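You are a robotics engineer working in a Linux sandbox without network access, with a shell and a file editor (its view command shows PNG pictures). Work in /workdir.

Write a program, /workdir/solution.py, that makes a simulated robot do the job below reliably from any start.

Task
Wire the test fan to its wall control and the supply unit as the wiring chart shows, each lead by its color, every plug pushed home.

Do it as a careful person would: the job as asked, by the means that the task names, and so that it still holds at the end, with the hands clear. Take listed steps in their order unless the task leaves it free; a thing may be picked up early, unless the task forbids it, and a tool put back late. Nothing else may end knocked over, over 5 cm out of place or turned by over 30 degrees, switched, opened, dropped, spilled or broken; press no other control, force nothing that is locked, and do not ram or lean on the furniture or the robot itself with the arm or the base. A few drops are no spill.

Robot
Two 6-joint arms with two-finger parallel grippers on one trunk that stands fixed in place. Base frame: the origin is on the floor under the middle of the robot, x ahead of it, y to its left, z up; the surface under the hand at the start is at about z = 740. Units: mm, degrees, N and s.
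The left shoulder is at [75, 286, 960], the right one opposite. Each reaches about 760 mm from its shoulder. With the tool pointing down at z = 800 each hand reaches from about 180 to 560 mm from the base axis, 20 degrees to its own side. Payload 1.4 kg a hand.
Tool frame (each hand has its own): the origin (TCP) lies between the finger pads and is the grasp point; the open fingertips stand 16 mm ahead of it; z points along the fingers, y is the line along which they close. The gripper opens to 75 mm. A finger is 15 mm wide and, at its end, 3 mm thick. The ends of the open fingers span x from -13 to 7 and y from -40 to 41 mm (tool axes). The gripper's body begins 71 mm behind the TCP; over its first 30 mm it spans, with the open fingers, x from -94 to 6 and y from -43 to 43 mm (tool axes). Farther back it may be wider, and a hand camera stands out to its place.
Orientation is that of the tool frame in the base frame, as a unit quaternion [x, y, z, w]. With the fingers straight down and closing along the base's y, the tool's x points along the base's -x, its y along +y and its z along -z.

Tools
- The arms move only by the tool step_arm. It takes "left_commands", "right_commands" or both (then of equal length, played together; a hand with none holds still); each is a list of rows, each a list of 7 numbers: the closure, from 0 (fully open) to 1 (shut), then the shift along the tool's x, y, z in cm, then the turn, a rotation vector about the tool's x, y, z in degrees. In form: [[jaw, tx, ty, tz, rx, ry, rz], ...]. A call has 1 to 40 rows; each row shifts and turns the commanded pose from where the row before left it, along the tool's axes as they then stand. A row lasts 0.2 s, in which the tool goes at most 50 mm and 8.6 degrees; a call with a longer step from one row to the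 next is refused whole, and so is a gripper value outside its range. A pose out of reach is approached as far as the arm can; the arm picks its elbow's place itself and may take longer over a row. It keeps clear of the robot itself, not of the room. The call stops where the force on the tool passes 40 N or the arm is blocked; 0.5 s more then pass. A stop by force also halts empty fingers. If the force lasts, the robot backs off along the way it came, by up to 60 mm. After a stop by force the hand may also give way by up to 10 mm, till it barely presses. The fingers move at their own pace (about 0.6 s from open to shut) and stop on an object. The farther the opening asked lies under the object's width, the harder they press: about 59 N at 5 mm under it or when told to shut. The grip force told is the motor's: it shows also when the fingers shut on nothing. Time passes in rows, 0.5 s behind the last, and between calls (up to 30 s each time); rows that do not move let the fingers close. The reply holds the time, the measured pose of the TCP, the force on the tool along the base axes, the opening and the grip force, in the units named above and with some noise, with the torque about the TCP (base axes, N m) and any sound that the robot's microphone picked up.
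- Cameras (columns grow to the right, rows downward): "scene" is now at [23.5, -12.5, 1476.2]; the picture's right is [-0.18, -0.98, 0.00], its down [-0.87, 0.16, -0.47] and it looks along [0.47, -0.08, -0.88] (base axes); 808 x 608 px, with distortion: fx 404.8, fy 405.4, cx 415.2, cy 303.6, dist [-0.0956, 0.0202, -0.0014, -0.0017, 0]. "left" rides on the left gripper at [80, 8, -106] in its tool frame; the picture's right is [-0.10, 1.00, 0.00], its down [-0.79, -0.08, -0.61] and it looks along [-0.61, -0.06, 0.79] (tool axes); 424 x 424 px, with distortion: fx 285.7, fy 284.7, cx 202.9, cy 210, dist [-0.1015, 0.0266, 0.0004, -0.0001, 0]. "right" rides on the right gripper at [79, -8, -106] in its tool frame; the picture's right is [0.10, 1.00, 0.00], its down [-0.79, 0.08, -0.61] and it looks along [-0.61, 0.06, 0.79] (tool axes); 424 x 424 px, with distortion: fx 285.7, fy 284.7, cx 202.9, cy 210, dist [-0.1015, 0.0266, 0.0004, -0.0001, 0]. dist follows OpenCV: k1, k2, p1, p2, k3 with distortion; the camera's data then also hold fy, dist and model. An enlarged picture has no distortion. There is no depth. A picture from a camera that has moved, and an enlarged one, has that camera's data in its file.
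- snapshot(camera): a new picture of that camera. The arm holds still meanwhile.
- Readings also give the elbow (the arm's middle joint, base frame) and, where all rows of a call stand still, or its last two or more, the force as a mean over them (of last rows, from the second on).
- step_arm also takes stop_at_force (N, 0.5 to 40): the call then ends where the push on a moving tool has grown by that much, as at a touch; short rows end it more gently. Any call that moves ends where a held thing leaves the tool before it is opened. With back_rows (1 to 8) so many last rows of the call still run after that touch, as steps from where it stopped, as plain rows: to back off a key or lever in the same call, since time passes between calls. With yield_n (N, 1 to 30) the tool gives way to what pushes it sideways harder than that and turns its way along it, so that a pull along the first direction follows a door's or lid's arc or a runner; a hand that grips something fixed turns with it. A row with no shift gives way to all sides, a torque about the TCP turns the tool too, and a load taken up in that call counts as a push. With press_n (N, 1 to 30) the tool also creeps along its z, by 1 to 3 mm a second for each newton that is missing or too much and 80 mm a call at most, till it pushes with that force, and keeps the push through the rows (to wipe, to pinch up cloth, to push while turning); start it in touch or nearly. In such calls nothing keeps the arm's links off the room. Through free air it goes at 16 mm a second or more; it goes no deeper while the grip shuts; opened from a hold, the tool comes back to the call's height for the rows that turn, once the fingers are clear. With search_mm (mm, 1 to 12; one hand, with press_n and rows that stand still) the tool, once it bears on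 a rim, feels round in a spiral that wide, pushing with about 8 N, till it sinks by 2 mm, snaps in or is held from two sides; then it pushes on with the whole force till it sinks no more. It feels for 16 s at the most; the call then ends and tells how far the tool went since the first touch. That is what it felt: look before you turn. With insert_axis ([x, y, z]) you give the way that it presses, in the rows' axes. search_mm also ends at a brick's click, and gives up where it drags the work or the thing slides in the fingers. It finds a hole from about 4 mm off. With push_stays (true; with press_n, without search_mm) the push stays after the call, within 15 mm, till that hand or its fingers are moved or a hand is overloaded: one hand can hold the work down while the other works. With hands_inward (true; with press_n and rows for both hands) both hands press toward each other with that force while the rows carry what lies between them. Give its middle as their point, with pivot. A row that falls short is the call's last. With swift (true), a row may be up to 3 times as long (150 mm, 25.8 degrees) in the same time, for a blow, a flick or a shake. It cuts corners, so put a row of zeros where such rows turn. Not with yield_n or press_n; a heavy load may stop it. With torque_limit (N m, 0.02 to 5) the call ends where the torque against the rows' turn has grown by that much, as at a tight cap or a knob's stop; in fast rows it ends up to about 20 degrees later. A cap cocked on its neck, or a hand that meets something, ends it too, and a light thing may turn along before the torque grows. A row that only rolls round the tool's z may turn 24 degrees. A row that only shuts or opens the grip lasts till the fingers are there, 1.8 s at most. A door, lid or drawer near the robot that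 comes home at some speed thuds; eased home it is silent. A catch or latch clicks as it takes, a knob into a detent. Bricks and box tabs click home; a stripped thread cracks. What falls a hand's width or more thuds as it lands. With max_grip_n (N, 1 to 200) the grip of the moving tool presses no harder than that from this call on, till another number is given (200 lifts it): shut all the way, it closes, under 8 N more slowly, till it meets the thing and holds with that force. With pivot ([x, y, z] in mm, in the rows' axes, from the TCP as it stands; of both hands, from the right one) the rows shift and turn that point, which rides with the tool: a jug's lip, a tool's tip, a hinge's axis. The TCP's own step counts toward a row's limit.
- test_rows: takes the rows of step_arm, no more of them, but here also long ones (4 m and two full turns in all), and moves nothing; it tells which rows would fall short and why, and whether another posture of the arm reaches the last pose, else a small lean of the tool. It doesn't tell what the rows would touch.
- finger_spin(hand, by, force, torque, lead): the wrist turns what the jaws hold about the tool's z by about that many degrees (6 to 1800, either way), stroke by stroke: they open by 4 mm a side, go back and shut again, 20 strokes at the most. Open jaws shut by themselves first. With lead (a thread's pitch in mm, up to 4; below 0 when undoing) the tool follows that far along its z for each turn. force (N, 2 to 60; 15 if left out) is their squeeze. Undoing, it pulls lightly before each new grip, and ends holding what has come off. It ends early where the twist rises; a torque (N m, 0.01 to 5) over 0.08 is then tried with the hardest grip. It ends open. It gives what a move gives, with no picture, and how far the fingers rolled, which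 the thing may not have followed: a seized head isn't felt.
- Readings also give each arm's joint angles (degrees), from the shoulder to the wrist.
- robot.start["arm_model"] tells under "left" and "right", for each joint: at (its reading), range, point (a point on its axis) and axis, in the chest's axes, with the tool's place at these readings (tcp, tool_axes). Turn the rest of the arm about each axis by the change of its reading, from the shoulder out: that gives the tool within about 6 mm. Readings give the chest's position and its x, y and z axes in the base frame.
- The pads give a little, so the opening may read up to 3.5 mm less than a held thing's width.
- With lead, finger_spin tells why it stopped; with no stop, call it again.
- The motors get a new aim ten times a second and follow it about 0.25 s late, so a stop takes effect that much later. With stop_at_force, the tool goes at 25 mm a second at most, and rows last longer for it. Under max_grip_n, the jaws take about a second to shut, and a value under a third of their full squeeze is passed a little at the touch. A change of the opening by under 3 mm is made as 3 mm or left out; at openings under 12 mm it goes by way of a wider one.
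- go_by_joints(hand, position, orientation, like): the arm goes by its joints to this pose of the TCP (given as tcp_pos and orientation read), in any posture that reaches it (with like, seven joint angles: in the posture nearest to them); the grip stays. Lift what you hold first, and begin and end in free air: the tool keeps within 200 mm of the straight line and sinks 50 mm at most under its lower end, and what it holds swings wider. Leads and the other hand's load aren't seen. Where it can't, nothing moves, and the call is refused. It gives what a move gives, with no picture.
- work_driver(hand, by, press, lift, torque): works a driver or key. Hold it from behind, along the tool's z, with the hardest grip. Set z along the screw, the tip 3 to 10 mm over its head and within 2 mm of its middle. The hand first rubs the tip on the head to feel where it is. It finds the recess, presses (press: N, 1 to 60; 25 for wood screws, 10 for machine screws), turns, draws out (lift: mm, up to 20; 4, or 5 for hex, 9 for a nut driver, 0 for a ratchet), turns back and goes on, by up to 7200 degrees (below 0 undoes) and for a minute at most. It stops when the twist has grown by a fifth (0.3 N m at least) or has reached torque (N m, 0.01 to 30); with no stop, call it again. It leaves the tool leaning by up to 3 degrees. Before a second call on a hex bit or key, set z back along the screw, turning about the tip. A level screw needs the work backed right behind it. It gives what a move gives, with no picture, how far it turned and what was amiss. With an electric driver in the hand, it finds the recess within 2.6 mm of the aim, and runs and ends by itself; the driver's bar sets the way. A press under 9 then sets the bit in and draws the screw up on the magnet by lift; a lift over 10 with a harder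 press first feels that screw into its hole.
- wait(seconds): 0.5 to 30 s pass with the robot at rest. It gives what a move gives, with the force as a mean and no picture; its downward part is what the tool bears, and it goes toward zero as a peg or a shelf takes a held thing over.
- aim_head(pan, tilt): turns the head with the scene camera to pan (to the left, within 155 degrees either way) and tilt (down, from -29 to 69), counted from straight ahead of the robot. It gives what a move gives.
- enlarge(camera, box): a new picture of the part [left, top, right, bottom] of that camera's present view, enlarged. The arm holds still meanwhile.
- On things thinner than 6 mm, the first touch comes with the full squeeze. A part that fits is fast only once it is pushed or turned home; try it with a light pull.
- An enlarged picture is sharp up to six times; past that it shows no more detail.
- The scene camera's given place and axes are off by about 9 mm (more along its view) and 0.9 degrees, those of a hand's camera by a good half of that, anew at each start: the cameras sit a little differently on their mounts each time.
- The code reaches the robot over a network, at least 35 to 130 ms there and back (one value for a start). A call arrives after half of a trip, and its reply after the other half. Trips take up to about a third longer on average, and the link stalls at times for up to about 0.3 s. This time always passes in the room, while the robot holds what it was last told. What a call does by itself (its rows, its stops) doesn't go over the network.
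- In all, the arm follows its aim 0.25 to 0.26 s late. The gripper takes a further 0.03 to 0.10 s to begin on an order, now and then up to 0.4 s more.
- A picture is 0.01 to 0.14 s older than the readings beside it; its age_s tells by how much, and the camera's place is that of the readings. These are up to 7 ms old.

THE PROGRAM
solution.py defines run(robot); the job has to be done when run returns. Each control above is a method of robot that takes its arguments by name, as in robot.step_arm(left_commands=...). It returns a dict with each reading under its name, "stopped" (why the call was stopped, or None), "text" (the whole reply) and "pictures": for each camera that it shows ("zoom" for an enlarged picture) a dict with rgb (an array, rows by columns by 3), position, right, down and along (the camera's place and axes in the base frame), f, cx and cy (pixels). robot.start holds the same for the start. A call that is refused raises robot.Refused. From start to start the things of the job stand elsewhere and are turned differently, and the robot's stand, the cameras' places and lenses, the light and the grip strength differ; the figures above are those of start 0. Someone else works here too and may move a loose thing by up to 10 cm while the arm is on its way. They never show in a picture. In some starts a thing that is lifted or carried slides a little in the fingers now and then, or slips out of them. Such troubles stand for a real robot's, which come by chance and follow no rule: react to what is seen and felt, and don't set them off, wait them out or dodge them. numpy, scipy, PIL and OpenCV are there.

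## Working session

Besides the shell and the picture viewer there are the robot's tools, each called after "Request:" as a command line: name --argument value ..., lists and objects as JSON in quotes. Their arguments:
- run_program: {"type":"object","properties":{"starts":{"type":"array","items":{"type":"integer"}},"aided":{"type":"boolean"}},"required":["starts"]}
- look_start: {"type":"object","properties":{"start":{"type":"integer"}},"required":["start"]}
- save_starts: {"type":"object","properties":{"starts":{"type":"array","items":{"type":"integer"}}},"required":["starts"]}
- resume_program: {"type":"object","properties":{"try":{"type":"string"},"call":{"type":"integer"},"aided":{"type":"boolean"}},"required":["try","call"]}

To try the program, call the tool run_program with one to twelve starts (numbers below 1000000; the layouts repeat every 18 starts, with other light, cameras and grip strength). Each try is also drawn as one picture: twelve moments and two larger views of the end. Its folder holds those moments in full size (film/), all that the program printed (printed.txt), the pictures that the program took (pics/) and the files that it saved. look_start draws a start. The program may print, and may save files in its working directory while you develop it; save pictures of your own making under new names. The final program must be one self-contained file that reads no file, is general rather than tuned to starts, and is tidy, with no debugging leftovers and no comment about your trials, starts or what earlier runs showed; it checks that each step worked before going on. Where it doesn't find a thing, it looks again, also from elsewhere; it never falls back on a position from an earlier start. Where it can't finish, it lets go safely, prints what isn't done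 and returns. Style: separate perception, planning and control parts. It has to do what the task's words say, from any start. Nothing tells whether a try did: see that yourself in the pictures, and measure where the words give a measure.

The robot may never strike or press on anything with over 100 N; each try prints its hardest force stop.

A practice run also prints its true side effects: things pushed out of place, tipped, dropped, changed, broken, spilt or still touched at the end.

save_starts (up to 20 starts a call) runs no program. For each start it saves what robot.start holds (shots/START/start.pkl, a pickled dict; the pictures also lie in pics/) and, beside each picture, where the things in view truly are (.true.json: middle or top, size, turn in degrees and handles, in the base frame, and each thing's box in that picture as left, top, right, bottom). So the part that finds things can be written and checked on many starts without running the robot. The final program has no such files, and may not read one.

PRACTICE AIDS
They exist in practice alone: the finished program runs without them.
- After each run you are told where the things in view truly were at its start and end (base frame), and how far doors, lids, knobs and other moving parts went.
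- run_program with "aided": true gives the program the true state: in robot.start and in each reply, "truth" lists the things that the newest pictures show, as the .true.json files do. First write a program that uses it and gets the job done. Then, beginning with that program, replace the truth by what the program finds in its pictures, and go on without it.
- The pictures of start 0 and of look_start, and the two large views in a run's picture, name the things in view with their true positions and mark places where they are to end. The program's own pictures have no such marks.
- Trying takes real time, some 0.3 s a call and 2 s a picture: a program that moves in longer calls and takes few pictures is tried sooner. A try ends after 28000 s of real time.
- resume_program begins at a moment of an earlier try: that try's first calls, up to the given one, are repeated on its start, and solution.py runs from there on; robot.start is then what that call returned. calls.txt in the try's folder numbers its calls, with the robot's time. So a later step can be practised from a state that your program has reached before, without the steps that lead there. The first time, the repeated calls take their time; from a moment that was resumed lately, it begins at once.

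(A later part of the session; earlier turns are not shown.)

View /workdir/pics/m.png

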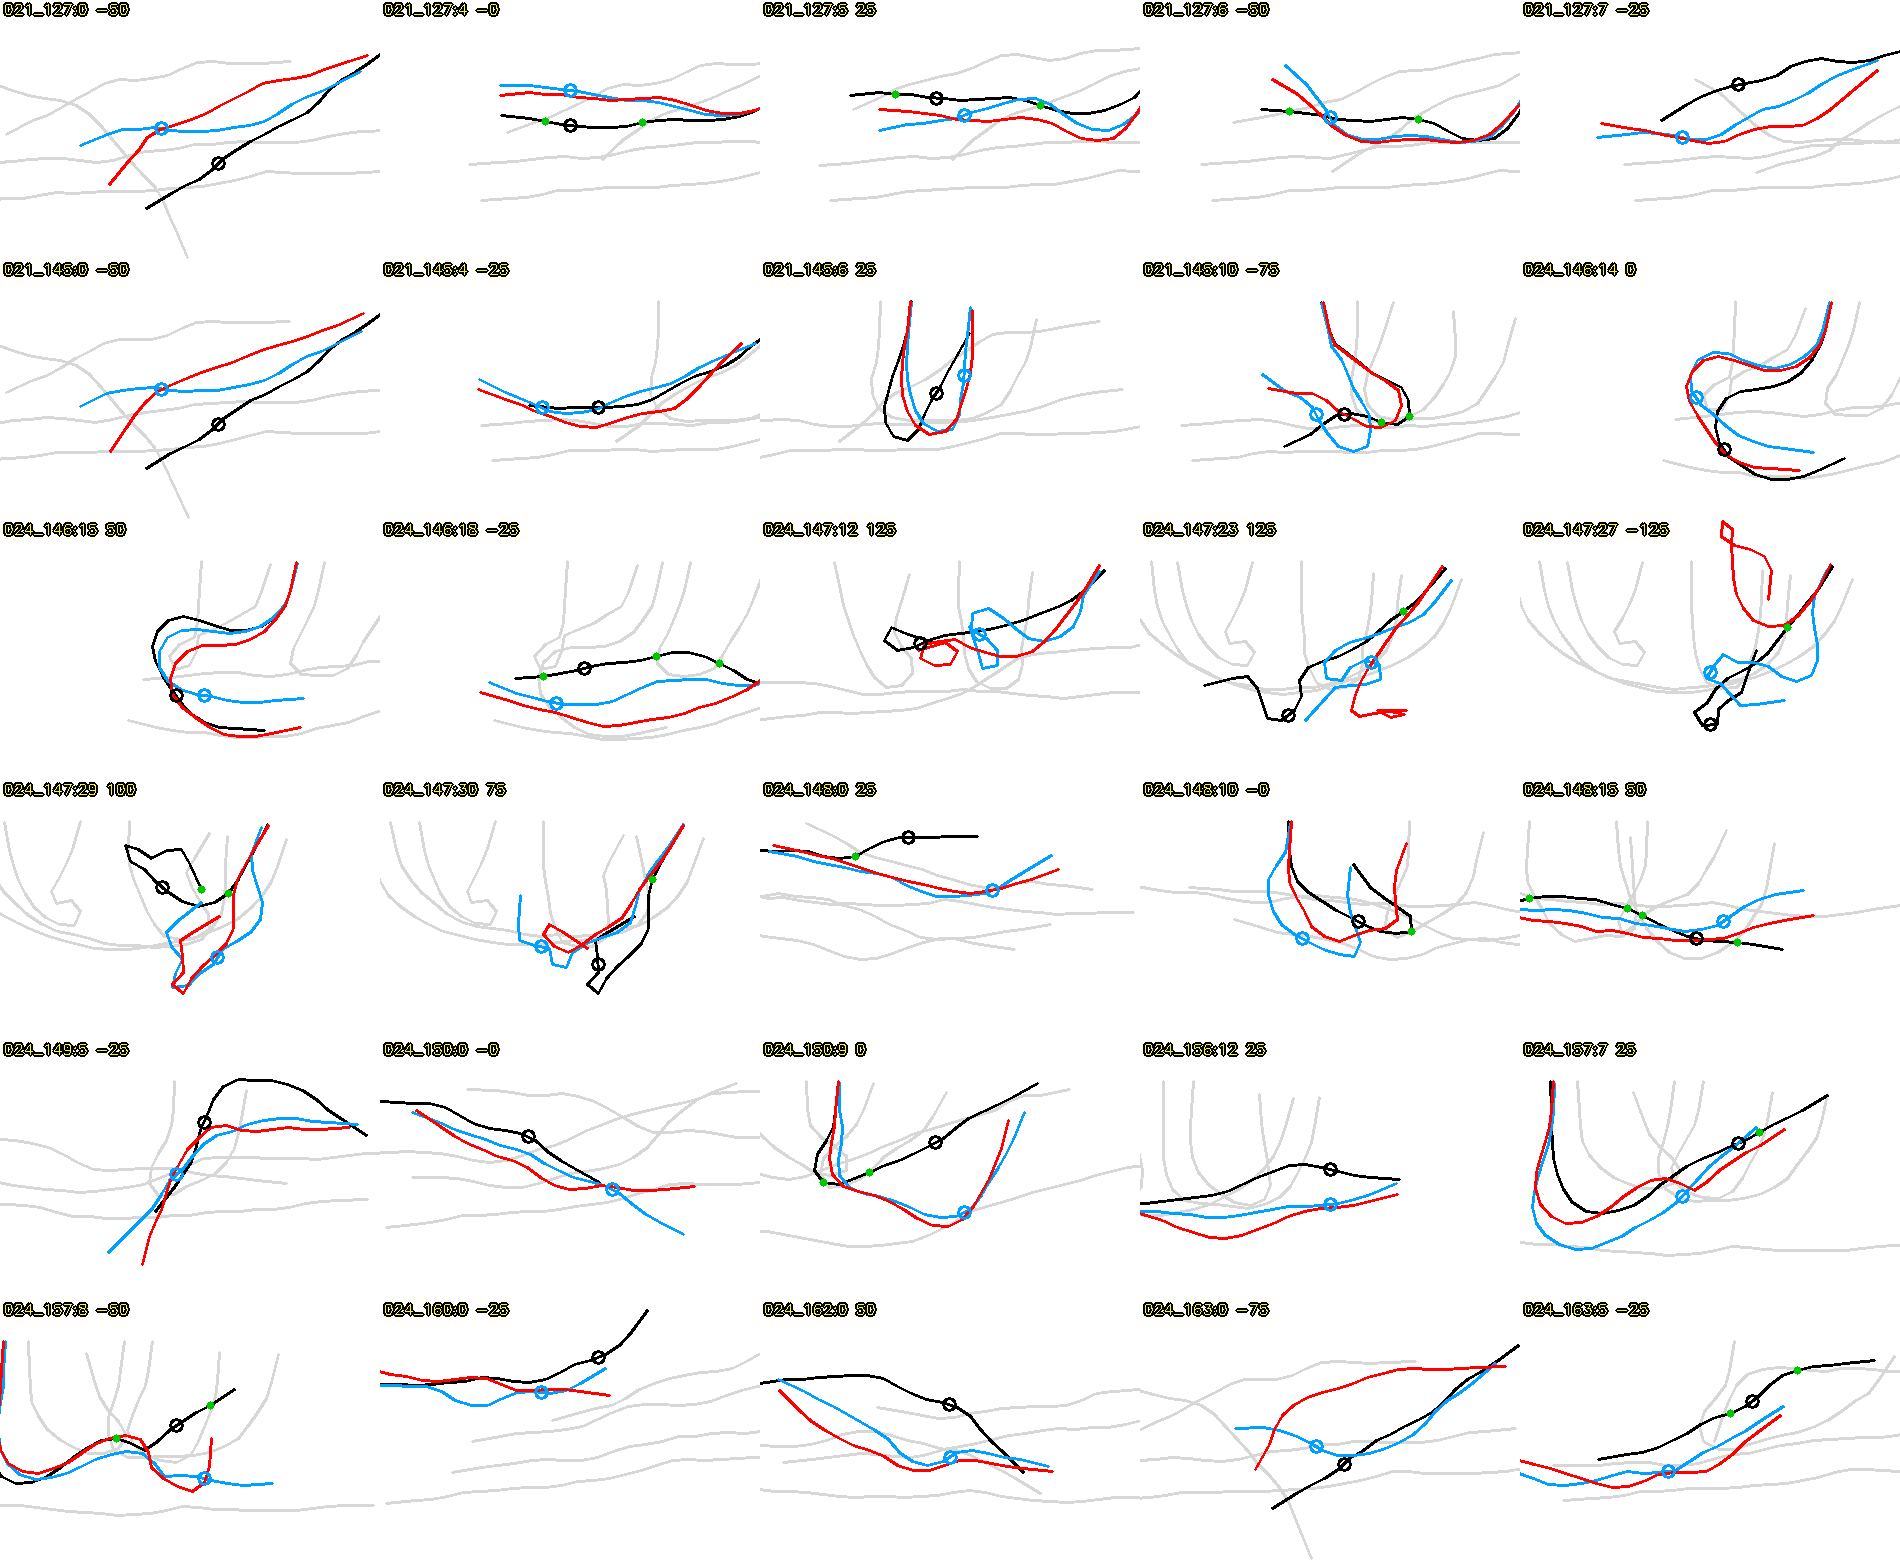

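```bash
cd /workdir && wc -l src/* && cat src/p6_planner*
```

```text
    89 src/base.py
    29 src/exp_common.py
   132 src/p1_geometry.py
   198 src/p2_views.py
   324 src/p3_things.py
   166 src/p4_leads.py
   151 src/p5_kinematics.py
   411 src/p6_planner.py
   182 src/p7_control.py
   265 src/p8_skills.py
   208 src/p9_job.py
  2155 total
def hand_outline(opening):
    """Points on the outside of the fingers, the gripper's body, the camera and the wrist, in the heel frame."""
    heights = np.linspace(0, 85, 9)
    reaches, thicknesses = (np.interp(heights, -FINGER_SECTIONS[:, 0], sizes) for sizes in FINGER_SECTIONS.T[1:])
    fingers = [(-share * reach, side * (opening / 2 + thick), -height) for height, reach, thick
               in zip(heights, reaches, thicknesses) for share in (0, 0.5, 1) for side in (1, -1)]
    return np.concatenate([fingers, grid((-100, -50, 0), (-43, 0, 43), (-87, -117)).reshape(-1, 3),
                           box_corners((78, 0, -126), (16, 22, 16)), box_corners((-50, 0, -200), (40, 40, 55))])


class Room:
    """What the hands keep clear of: the units, plugs in their sockets, the chart, the wall and the robot's body."""
    SPARE_ANGLE = 7.0
    HAND_BALLS = np.array([(72, 0, -128, 40), (-55, 0, -40, 84)])  # centres and radii that the robot keeps off its body

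    def __init__(self, filled):
        plugs = [(SOCKETS[socket] - X * 25, (25, BODY_RADIUS, BODY_RADIUS)) for socket in filled]
        self.boxes = np.array([*FIXTURES, CHART_SPACE, WALL_SPACE, *plugs])

    def clearance(self, arm, heels, opening):
        """The room that the hand has to spare at these poses; the farther from the fingertips, the more it needs."""
        outline = hand_outline(opening)
        (x, y, z), gaps = np.moveaxis(np.float32(placed(heels, outline)), -1, 0), np.inf
        for (cx, cy, cz), (hx, hy, hz) in self.boxes:
            gaps = np.minimum(gaps, np.maximum(np.maximum(abs(x - cx) - hx, abs(y - cy) - hy), abs(z - cz) - hz))
        balls = placed(arm.motors_frame @ heels, self.HAND_BALLS[:, :3])
        off_body = length(over(np.abs(balls), ROBOT_BODY)) - self.HAND_BALLS[:, 3]
        return np.minimum((gaps - 2 - 0.05 * length(outline)).min(-1), off_body.min(-1))

    def shortfall(self, arm, heels, opening):
        """How far these poses are from being both in the arm's reach and clear, in degrees and mm; 0 if they are."""
        heels = np.asarray(heels)
        return over(self.SPARE_ANGLE, arm.kinematics.leeway(arm.joints_for(heels))) + over(-self.clearance(arm, heels, opening))

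    def landing_shortfall(self, arm, heels, opening):
        """The shortfall in coming down on these poses, which may turn out to be a little nearer the robot."""
        return self.shortfall(arm, [heels, shift(-X * 8) @ HOVER @ heels], opening).max(0)

    def route(self, arm, start, end, carrying=False):
        """Poses that lead from start to end as freely as may be, and their worst shortfall.

        A carried lead is taken along a straight line, or else close to one.
        """
        routes = []
        for lift in (0, 60):
            first, last = shift(Z * lift) @ start, shift(Z * lift) @ end
            for straight in (carrying, not carrying):
                middle = straight_path(first, last, 20, 6) if straight else arm.joint_path(first, last)
                poses = [first, *middle, end] if lift else middle
                places = np.array(poses)[:, :3, 3]
                detour = np.max(length(places - first[:3, 3]) + length(places - last[:3, 3])) - length((last - first)[:3, 3])
                jumps = np.abs(np.diff(arm.joints_for(np.array([start, *poses])), axis=0)).max()
                worst = self.shortfall(arm, poses, PLUG_OPENING).max() + over(jumps, 25) + carrying * over(detour, 60 + lift)
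                routes.append((poses, worst))
                if worst == 0:
                    return routes[-1]
        return min(routes, key=lambda route: route[1])

    def outlooks(self, arm):
        """Poses from which the arm's camera sees the sockets, spread over its reach; the first sees the most."""
        places = grid([0], np.arange(-10, -461, -25), [SOCKET_HEIGHT]).reshape(-1, 3)
        views = []
        for yaw, wanted_y in ((0, -210), (-25, 0), (25, -470)):
            poses = level_pose(places, np.full(len(places), yaw)) @ shift((-65 - abs(yaw) / 2, 0, 70)) @ PLUG_GRASP
            poses = poses[self.shortfall(arm, poses, FULL_OPENING) == 0]
            views += sorted(poses, key=lambda pose: abs(pose[1, 3] - wanted_y))[:1]
        return views


@dataclass
class PlugIn:
    """Take a lying plug, draw it so far back from under any cord, and push it into its socket."""
    hand: str
    colour: str
    plug: np.ndarray
    back: float
    socket: int
    roll: float

    @property
    def stations(self):
        taken, home = self.plug @ PLUG_GRASP, seat(self.socket, self.roll) @ PLUG_GRASP
        return [(HOVER @ taken, taken), (STAND_OFF @ home, home)]


@dataclass
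class PushHome:
    """Take hold of a plug that stands out of its socket by a gap, and push it home."""
    hand: str
    colour: str
    gap: float
    socket: int
    roll: float

    @property
    def stations(self):
        home = seat(self.socket, self.roll) @ PLUG_GRASP
        return [(STAND_OFF @ home, home)]


@dataclass
class Relay:
    """Take a lead by its cord or a plug and lay that part down elsewhere, to get at its plugs."""
    hand: str
    colour: str
    taken: np.ndarray
    laid: np.ndarray
    opening: float

    @property
    def stations(self):
        return [(HOVER @ pose, pose) for pose in (self.taken, self.laid)]


class History:
    """What has been tried how often, where a lead was missed, and which lead was handled last."""

    def __init__(self):
        self.tried, self.misses, self.latest = Counter(), [], None

    def missed(self, spot):
        return sum(length(place - spot) < 30 for place in self.misses)

    def note(self, action):
        self.latest = action.colour
        if isinstance(action, Relay):
            self.tried.update([action.colour, (Relay, action.colour)])
        else:
            self.tried.update([action.colour, (type(action), action.socket), (action.hand, action.socket, np.sign(action.roll))])


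def from_edge(points):
    """How far points lie inside the bench's front and right edges."""
    return np.minimum(points[..., 0] - BENCH_FRONT, points[..., 1] - BENCH_RIGHT)


class Chain:
    """A lead as a chain of links that drag on the bench and resist bending; its end links are the plugs."""
    LINK, LIFTED, STIFFNESS, STEPS = 24.0, 150.0, 250.0 ** 2, 8

    def __init__(self, lead):
        cord, unseen = lead.cord * (1, 1, 0), [end for end in lead.loose if lead.plugs[end] is None]
        hidden = over(CORD_LENGTHS[lead.colour], arc_lengths(cord)[-1]) / max(len(unseen), 1)
        ways = [unit(part[0] - part[5]) if plug is None else plug[:3, 0] for part, plug in zip((cord, cord[::-1]), lead.plugs)]
        cord = np.array([cord[0] + (0 in unseen) * hidden * ways[0], *cord, cord[-1] + (1 in unseen) * hidden * ways[1]])
        arcs = arc_lengths(cord)
        nodes = np.column_stack([np.interp(np.linspace(0, arcs[-1], int(arcs[-1] / self.LINK) + 2), arcs, axis) for axis in cord.T])
        self.nodes = np.array([nodes[0] - PLUG_TAIL[0] * ways[0], *nodes, nodes[-1] - PLUG_TAIL[0] * ways[1]])
        self.drags = [2 if socket is None else 300 for socket in lead.sockets]

    @property
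    def overhanging(self):
        return from_edge(self.nodes) < -15

    def left_hanging(self, link, ways):
        """How much still hangs off the bench after a link is moved by these ways; its weight draws it straight out."""
        arcs = arc_lengths(self.nodes)
        return over(np.abs(arcs - arcs[link])[self.overhanging].max(initial=0), from_edge(self.middle(link) + ways))

    def middle(self, link):
        return self.nodes[link:link + 2].mean(0)

    @staticmethod
    def plug(nodes, end):
        front, tail = (nodes[..., -1, :], nodes[..., -2, :]) if end else (nodes[..., 0, :], nodes[..., 1, :])
        return level_pose(front * (1, 1, 0) + Z * BODY_RADIUS, heading(front - tail))

    @staticmethod
    def bends(nodes):
        return wrapped(np.diff(heading(np.diff(nodes, axis=-2))))

    @staticmethod
    def kinks(nodes):
        """How sharply the cord is bent; such bends stay till it is pulled straight."""
        return length(over(np.abs(Chain.bends(nodes)), 25))

    @staticmethod
    def curl(nodes, end):
        """By how much the cord turns just behind the plug at this end."""
        return np.abs(Chain.bends(nodes[..., -6:, :] if end else nodes[..., :6, :]).sum(-1))

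    def trailing(self, nodes, drag, ways, yaws):
        """How nodes that trail from a hold, with this drag on their plug, lie from it after each way and turn.

        In each small step they slide and bend as little as they can. Places are complex numbers here.
        """
        places, step = np.tile(nodes @ (1, 1j, 0), (len(ways), 1)), (ways @ (1, 1j, 0))[:, None] / self.STEPS
        spin, joints = 1j * np.radians(yaws)[:, None] / self.STEPS, len(nodes) - 1
        drags = np.minimum(arc_lengths(nodes) / self.LIFTED, 1) ** 2
        drags[-2:] *= drag
        for _ in range(self.STEPS):
            swings = 1j * (places[:, :, None] - places[:, None, :-1]) * np.tri(len(nodes), joints, -1)
            weighted = np.swapaxes(swings.conj(), 1, 2) * drags
            bends = np.linalg.solve((weighted @ swings).real + self.STIFFNESS * np.eye(joints),
                                    -(weighted @ (step + spin * places)[..., None]).real)[..., 0]
            links = np.diff(places) * np.exp(1j * np.cumsum(bends, 1))
            places = np.cumsum(np.hstack([places[:, :1], links]), 1) * np.exp(spin)
        return np.stack([places.real, places.imag, 0 * places.real], -1)

    def dragged(self, link, ways, yaws):
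        """The nodes after a link has been moved by each of these ways and turns."""
        nodes = self.nodes - self.middle(link)
        first, last = (self.trailing(part, drag, ways, yaws) for part, drag in zip((nodes[link::-1], nodes[link + 1:]), self.drags))
        return np.hstack([first[:, ::-1], last]) + self.middle(link) + ways[:, None]


def cheapest(options):
    """The actions of (cost, action) pairs, best first."""
    return [action for _, action in sorted(options, key=lambda option: option[0])]


class Planner:
    """Chooses the next action from how the leads lie. Costs are in rough millimetres of trouble."""
    WANTED_PUSH, RELAY_COST = 30.0, 50.0
    TREADING = 16.0  # for each millimetre of crowding at the fingertips: a cord that they tread on may catch on them
    LYING = 13.0  # the height up to which a cord counts as lying on the bench
    LATER = 0.4  # the weight of an end that will be dragged about before its turn comes
    BEND_KEPT = 28.0  # a loose end that is bent by much more springs straight
    DOUBTS = np.array([nudge(np.r_[0, aside, 0, 0, 0, yaw], PLUG_TAIL) for aside, yaw in ((6, 12), (-6, -12))])

    def __init__(self, arms, wiring, leads, gaps, history):
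        self.room, self.arms, self.wiring, self.leads, self.gaps = Room(gaps), arms, wiring, leads, gaps
        self.tried, self.missed, self.latest = history.tried, history.missed, history.latest
        self.best_rolls, self.chains = {}, {lead.colour: Chain(lead) for lead in leads}

    def rolls(self, hand, socket):
        """(cost, roll), best first, for pushing at a socket; rolled, the soft wrist joints share the load."""
        if (hand, socket) not in self.best_rolls:
            arm, options = self.arms[hand], []
            room = Room(set(self.gaps) - {socket})
            for roll in range(-60, 61, 10):
                home = seat(socket, roll) @ PLUG_GRASP
                lead = arm.kinematics.lead(arm.reading_for(home), arm.base[0, :3], inverse(PLUG_GRASP)[:3, 3])
                push = min(self.WANTED_PUSH, Kinematics.GREATEST_LEAD / np.abs(lead).max())
                poses = np.array([shift(-X * 9) @ home, shift((-33, 0, 5)) @ home, STAND_OFF @ home])
                leeway = arm.kinematics.leeway(np.array([*arm.joints_for(poses), arm.joints_for(home) + push * lead])).min()
                if leeway > Room.SPARE_ANGLE and room.clearance(arm, poses, RELEASE_OPENING).min() > 0:
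                    cost = (3 + 6 * min(self.tried[PushHome, socket], 2)) * (self.WANTED_PUSH - push) + abs(roll) / 6 + over(20, leeway) / 2
                    hiding = over(roll * {0: 1, len(SOCKETS) - 1: -1}.get(socket, 0), 20)  # a finger covers the other rings
                    options.append((cost + hiding ** 2 / 8 + 15 * self.tried[hand, socket, np.sign(roll)], roll))
            self.best_rolls[hand, socket] = sorted(options)
        return self.best_rolls[hand, socket]

    def crowding(self, colour, poses, xs, width):
        """How closely other leads lie to spots along these level poses, spread over a width."""
        others = [lead.marks[lead.marks[:, 2] < self.LYING] * (1, 1, 0) for lead in self.leads if lead.colour != colour]
        spots = placed(poses, grid(xs, np.unique(np.linspace(-width / 2, width / 2, 5)), [0]).reshape(-1, 3)) * (1, 1, 0)
        return over(9, cKDTree(np.concatenate(others + [[Z * 1e3]])).query(spots)[0].min(-1))

    def fouling(self, colour, heels, opening, sight_slope=0.0):
        """How much the arching cords of other leads are in the way of the fingers, or of the sight behind them."""
        arches = [lead.cord[lead.cord[:, 2] > self.LYING][::3] for lead in self.leads if lead.colour != colour]
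        x, y, z = np.moveaxis((np.concatenate(arches + [[-Z * 1e3]]) - heels[..., None, :3, 3]) @ heels[..., :3, :3], -1, 0)
        reach, thickness = (np.interp(-z, -FINGER_SECTIONS[:, 0], sizes) for sizes in FINGER_SECTIONS.T[1:])
        gaps = np.maximum(np.maximum(x + sight_slope * z, -reach - x), np.maximum(z, abs(y) - opening / 2 - thickness))
        return 7 * np.minimum(over(11, gaps.min(-1)), 16)

    def plug_crowding(self, colour, plugs):
        return (self.TREADING * self.crowding(colour, plugs, (-23, -19), PLUG_OPENING + 3)
                + 2.5 * self.crowding(colour, plugs, (-35, -28, -14, -7, 0, 7), 0)
                + self.fouling(colour, plugs @ PLUG_GRASP, PLUG_OPENING, 0.55))

    def taking_shortfall(self, hand, plugs):
        heels = plugs @ PLUG_GRASP
        return (self.room.landing_shortfall(self.arms[hand], heels, PLUG_OPENING)
                + over(BENCH_FRONT + 10, heels[..., 0, 3]) + over(heels[..., 1, 3], BENCH_LEFT - 25))

    def pairings(self, lead, chain):
        """(cost, {end: socket}) of the ways to give a lead's loose ends their sockets; crossing it over costs."""
        free = [socket for socket, colour in enumerate(self.wiring) if colour == lead.colour and socket not in self.gaps]
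        ends = sorted(lead.loose, key=lambda end: -chain.nodes[-end, 1])
        crossing = length(SOCKETS[free[0]] - SOCKETS[free[-1]]) ** 2 / 400
        return [(0, dict(zip(ends, free))), (crossing, dict(zip(ends, free[::-1])))][:len(free)]

    def awkwardness(self, lead, nodes, end, socket):
        """The cost of bringing an end into a socket, were the lead to lie about in each of these ways."""
        plugs = Chain.plug(nodes, end)[:, None] @ self.DOUBTS
        costs = []
        for hand in self.arms:
            shortfall = self.taking_shortfall(hand, plugs)
            costs.append((60 * (shortfall > 0) + 2 * shortfall).mean(1) + (self.rolls(hand, socket) + [(1e3,)])[0][0])
        return np.min(costs, 0) + self.plug_crowding(lead.colour, plugs).mean(1) + 4 * over(Chain.curl(nodes, end), self.BEND_KEPT)

    def plug_ins(self, lead, chain):
        """(cost, action) for each way to plug in an end of this lead as it lies, and so to drag the other."""
        for crossing, pairs in self.pairings(lead, chain):
            for end, socket in pairs.items():
                plug, link = lead.plugs[end], end * (len(chain.nodes) - 2)
                if plug is None:
                    continue
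                way = (SOCKETS[socket] + PLUG_TAIL / 2 - chain.middle(link)) * (1, 1, 0)
                nodes = chain.dragged(link, way[None], -heading(plug[None, :3, 0]))
                cost = crossing + self.plug_crowding(lead.colour, plug) + length(way) / 40 + 30 * self.tried[PlugIn, socket] ** 3
                cost += 5 * over(Chain.curl(chain.nodes, end), 50)
                back = 30 * (self.crowding(lead.colour, plug, np.linspace(-1, 1, 5) * PIN_LENGTH, 0) > 2)
                if len(pairs) == 2:
                    rest = self.LATER * self.awkwardness(lead, nodes, 1 - end, pairs[1 - end]) + self.mess(lead, nodes)
                    cost += min(rest[0] + 2 * chain.left_hanging(link, way), 300)  # plugged in, the lead can't fall
                for hand, arm in self.arms.items():
                    if self.taking_shortfall(hand, plug) + self.taking_shortfall(hand, plug @ shift(-X * back)) == 0:
                        strain = over(20, arm.kinematics.leeway(arm.joints_for(plug @ PLUG_GRASP)))
                        yield from ((cost + strain + more, PlugIn(hand, lead.colour, plug, back, socket, roll))
                                    for more, roll in self.rolls(hand, socket))

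    def holds(self, lead, chain):
        """(cost, link, hand, heel, opening) of the best hold of each hand on each link that shows."""
        links, seen = np.diff(chain.nodes, axis=0), cKDTree(lead.cord * (1, 1, 0))
        for link, way in enumerate(links):
            away = {0: link, 1: len(links) - 1 - link}
            end = min(lead.loose, key=away.get)
            distance, nearest = seen.query(chain.nodes[link] + way / 2)
            if away[end] == 0 and lead.plugs[end] is not None:
                spot, radius, opening, rolls = body_middle(lead.plugs[end]), BODY_RADIUS, PLUG_OPENING, range(-24, 25, 8)
            elif distance < CORD_STEP and lead.cord[nearest, 2] < 1.5 * self.LYING:
                spot, radius, opening, rolls = lead.cord[nearest], CORD_RADIUS, CORD_OPENING, range(-12, 13, 6)
            else:
                continue
            frame = level_pose((*spot[:2], radius), heading(way))
            leans = list(product((0, 180), (0, 15, 30), rolls))
            heels = np.array([frame @ turn(Z * flip) @ shift(-X * 5) @ grasp(radius, opening, tilt, roll)
                              for flip, tilt, roll in leans])
            cost = self.TREADING * self.crowding(lead.colour, frame, (-6, 0, 6), opening + 3) + 2 * away[end] + 5 * (away[end] > 0)
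            cost += self.fouling(lead.colour, heels, opening) + 100 * over(BENCH_FRONT + 18, spot[0])
            cost += 30 * self.missed(spot) ** 2
            for hand, arm in self.arms.items():
                shortfalls = self.room.landing_shortfall(arm, heels, opening)
                costs = cost + 1e3 * (shortfalls > 0) + [(tilt + 2 * abs(roll)) / (2 + radius) for _, tilt, roll in leans]
                costs += over(35, arm.kinematics.leeway(arm.joints_for(heels))) / 3
                if costs.min() < 1e3:
                    yield costs.min(), link, hand, heels[costs.argmin()], opening

    def from_brink(self, lead, nodes):
        """How far the nearest of these nodes is from where another lead runs off the bench."""
        brinks = [chain.nodes[from_edge(chain.nodes) < 70] for colour, chain in self.chains.items()
                  if colour != lead.colour and chain.overhanging.any()]
        return cKDTree(np.concatenate(brinks + [[Z * 1e3]])).query(nodes)[0].min(-1)

    def mess(self, lead, nodes):
        """The cost of a lead's loose plugs lying near an edge or the units, and of its getting in other leads' way."""
        x, y, _ = np.moveaxis(nodes[:, [node for end in lead.loose for node in ((0, 1, 3), (-1, -2, -4))[end]]], -1, 0)
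        cost = 2 * (over(BENCH_FRONT + 25, x) + over(y, BENCH_LEFT - 20) + over(BENCH_RIGHT + 50, y) + over(x, -10) / 2).max(1)
        for plug in (plug for other in self.leads if other is not lead for plug in other.plugs if plug is not None):
            cost += over(22, length(nodes - body_middle(plug)).min(1))
        return cost + 2 * over(70, self.from_brink(lead, nodes))

    def relays(self, lead, chain):
        """(cost, action) for the best ways to lay a lead so that a plug of it is easier to take."""
        inward = np.arange(-125, 126, 25) + 100 * chain.overhanging.any()
        moves = grid(inward, np.arange(-160, 161, 40), [0], np.arange(-125, 126, 25)).reshape(-1, 4)
        count = Counter()
        for cost, link, hand, heel, opening in sorted(self.holds(lead, chain), key=lambda hold: hold[0]):
            pivot, half = chain.middle(link), 2 * link < len(chain.nodes) - 1
            count[half] += 1
            if count[half] > 4 and opening != PLUG_OPENING:
                continue
            laid = level_pose(pivot + moves[:, :3], moves[:, 3]) @ shift(-pivot) @ heel
            usable = (laid[:, 0, 3] > BENCH_FRONT + 25) & (laid[:, 0, 3] < 0) & (length(moves) > 45)
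            if lead.sockets[0] is not None:
                tether = CORD_LENGTHS[lead.colour] - arc_lengths(chain.nodes[link:-1])[-1] - 45
                usable &= length(laid[:, :3, 3] - chain.nodes[1]) < max(tether, length(pivot - chain.nodes[1]))
            usable[usable] = self.room.landing_shortfall(self.arms[hand], laid[usable], opening + 10) == 0
            if usable.any():
                ways, yaws = moves[usable, :3], moves[usable, 3]
                nodes, afters = chain.dragged(link, ways, yaws), []
                for crossing, pairs in self.pairings(lead, chain):
                    ends = [self.awkwardness(lead, nodes, end, socket) for end, socket in pairs.items()]
                    afters.append(crossing + self.LATER * np.sum(ends, 0) + (1 - self.LATER) * np.min(ends, 0))
                costs = cost + np.min(afters, 0) + self.mess(lead, nodes) + length(ways) / 12 + 2 * chain.left_hanging(link, ways)
                costs += length(Chain.bends(nodes) - Chain.bends(chain.nodes)) / 2 + Chain.kinks(nodes) - Chain.kinks(chain.nodes)
                yield from ((costs[k], Relay(hand, lead.colour, heel, laid[usable][k], opening)) for k in np.argsort(costs)[:2])

    def turn_for(self, lead):
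        """When a lead's turn comes.

        One that hangs off the bench is early, but after any that it could tip off. Next is the one handled last,
        which lies on top. The short leads go in before the long ones, whose cords would lie across their plugs.
        A lead that has given trouble waits for a while.
        """
        ends = self.chains[lead.colour].nodes[[0, 1, -2, -1]]
        at_risk = len(lead.loose) == 2 and self.from_brink(lead, ends) < 25
        if from_edge(ends).min() < 10:
            rank = -1
        else:
            rank = -2 if at_risk else -0.5 if lead.colour == self.latest else COLOURS.index(lead.colour)
        return rank + over(self.tried[lead.colour], 5)

    def actions(self):
        """All sensible actions, best first."""
        for socket, gap in self.gaps.items():
            if gap and self.tried[PushHome, socket] < 8:
                yield from cheapest((cost, PushHome(hand, self.wiring[socket], gap, socket, roll))
                                    for hand in self.arms for cost, roll in self.rolls(hand, socket))
        for lead in sorted((lead for lead in self.leads if lead.loose), key=self.turn_for):
            chain, detour = self.chains[lead.colour], self.RELAY_COST + 10 * self.tried[Relay, lead.colour]
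            plug_ins = list(self.plug_ins(lead, chain))
            yield from cheapest(option for option in plug_ins if option[0] <= detour)
            yield from cheapest([option for option in plug_ins if option[0] > detour]
                                + [(cost + detour, relay) for cost, relay in self.relays(lead, chain)])

    def whole_route(self, action):
        """The hand's poses all through an action, from where it is parked; None if there is no clear way."""
        arm = self.arms[action.hand]
        poses = [arm.pose_at(PARKED)]
        for number, (above, there) in enumerate(action.stations):
            way, worst = self.room.route(arm, poses[-1], above, carrying=number > 0)
            if worst > 3:
                return None
            poses += [*way, there, above]
        return poses
```

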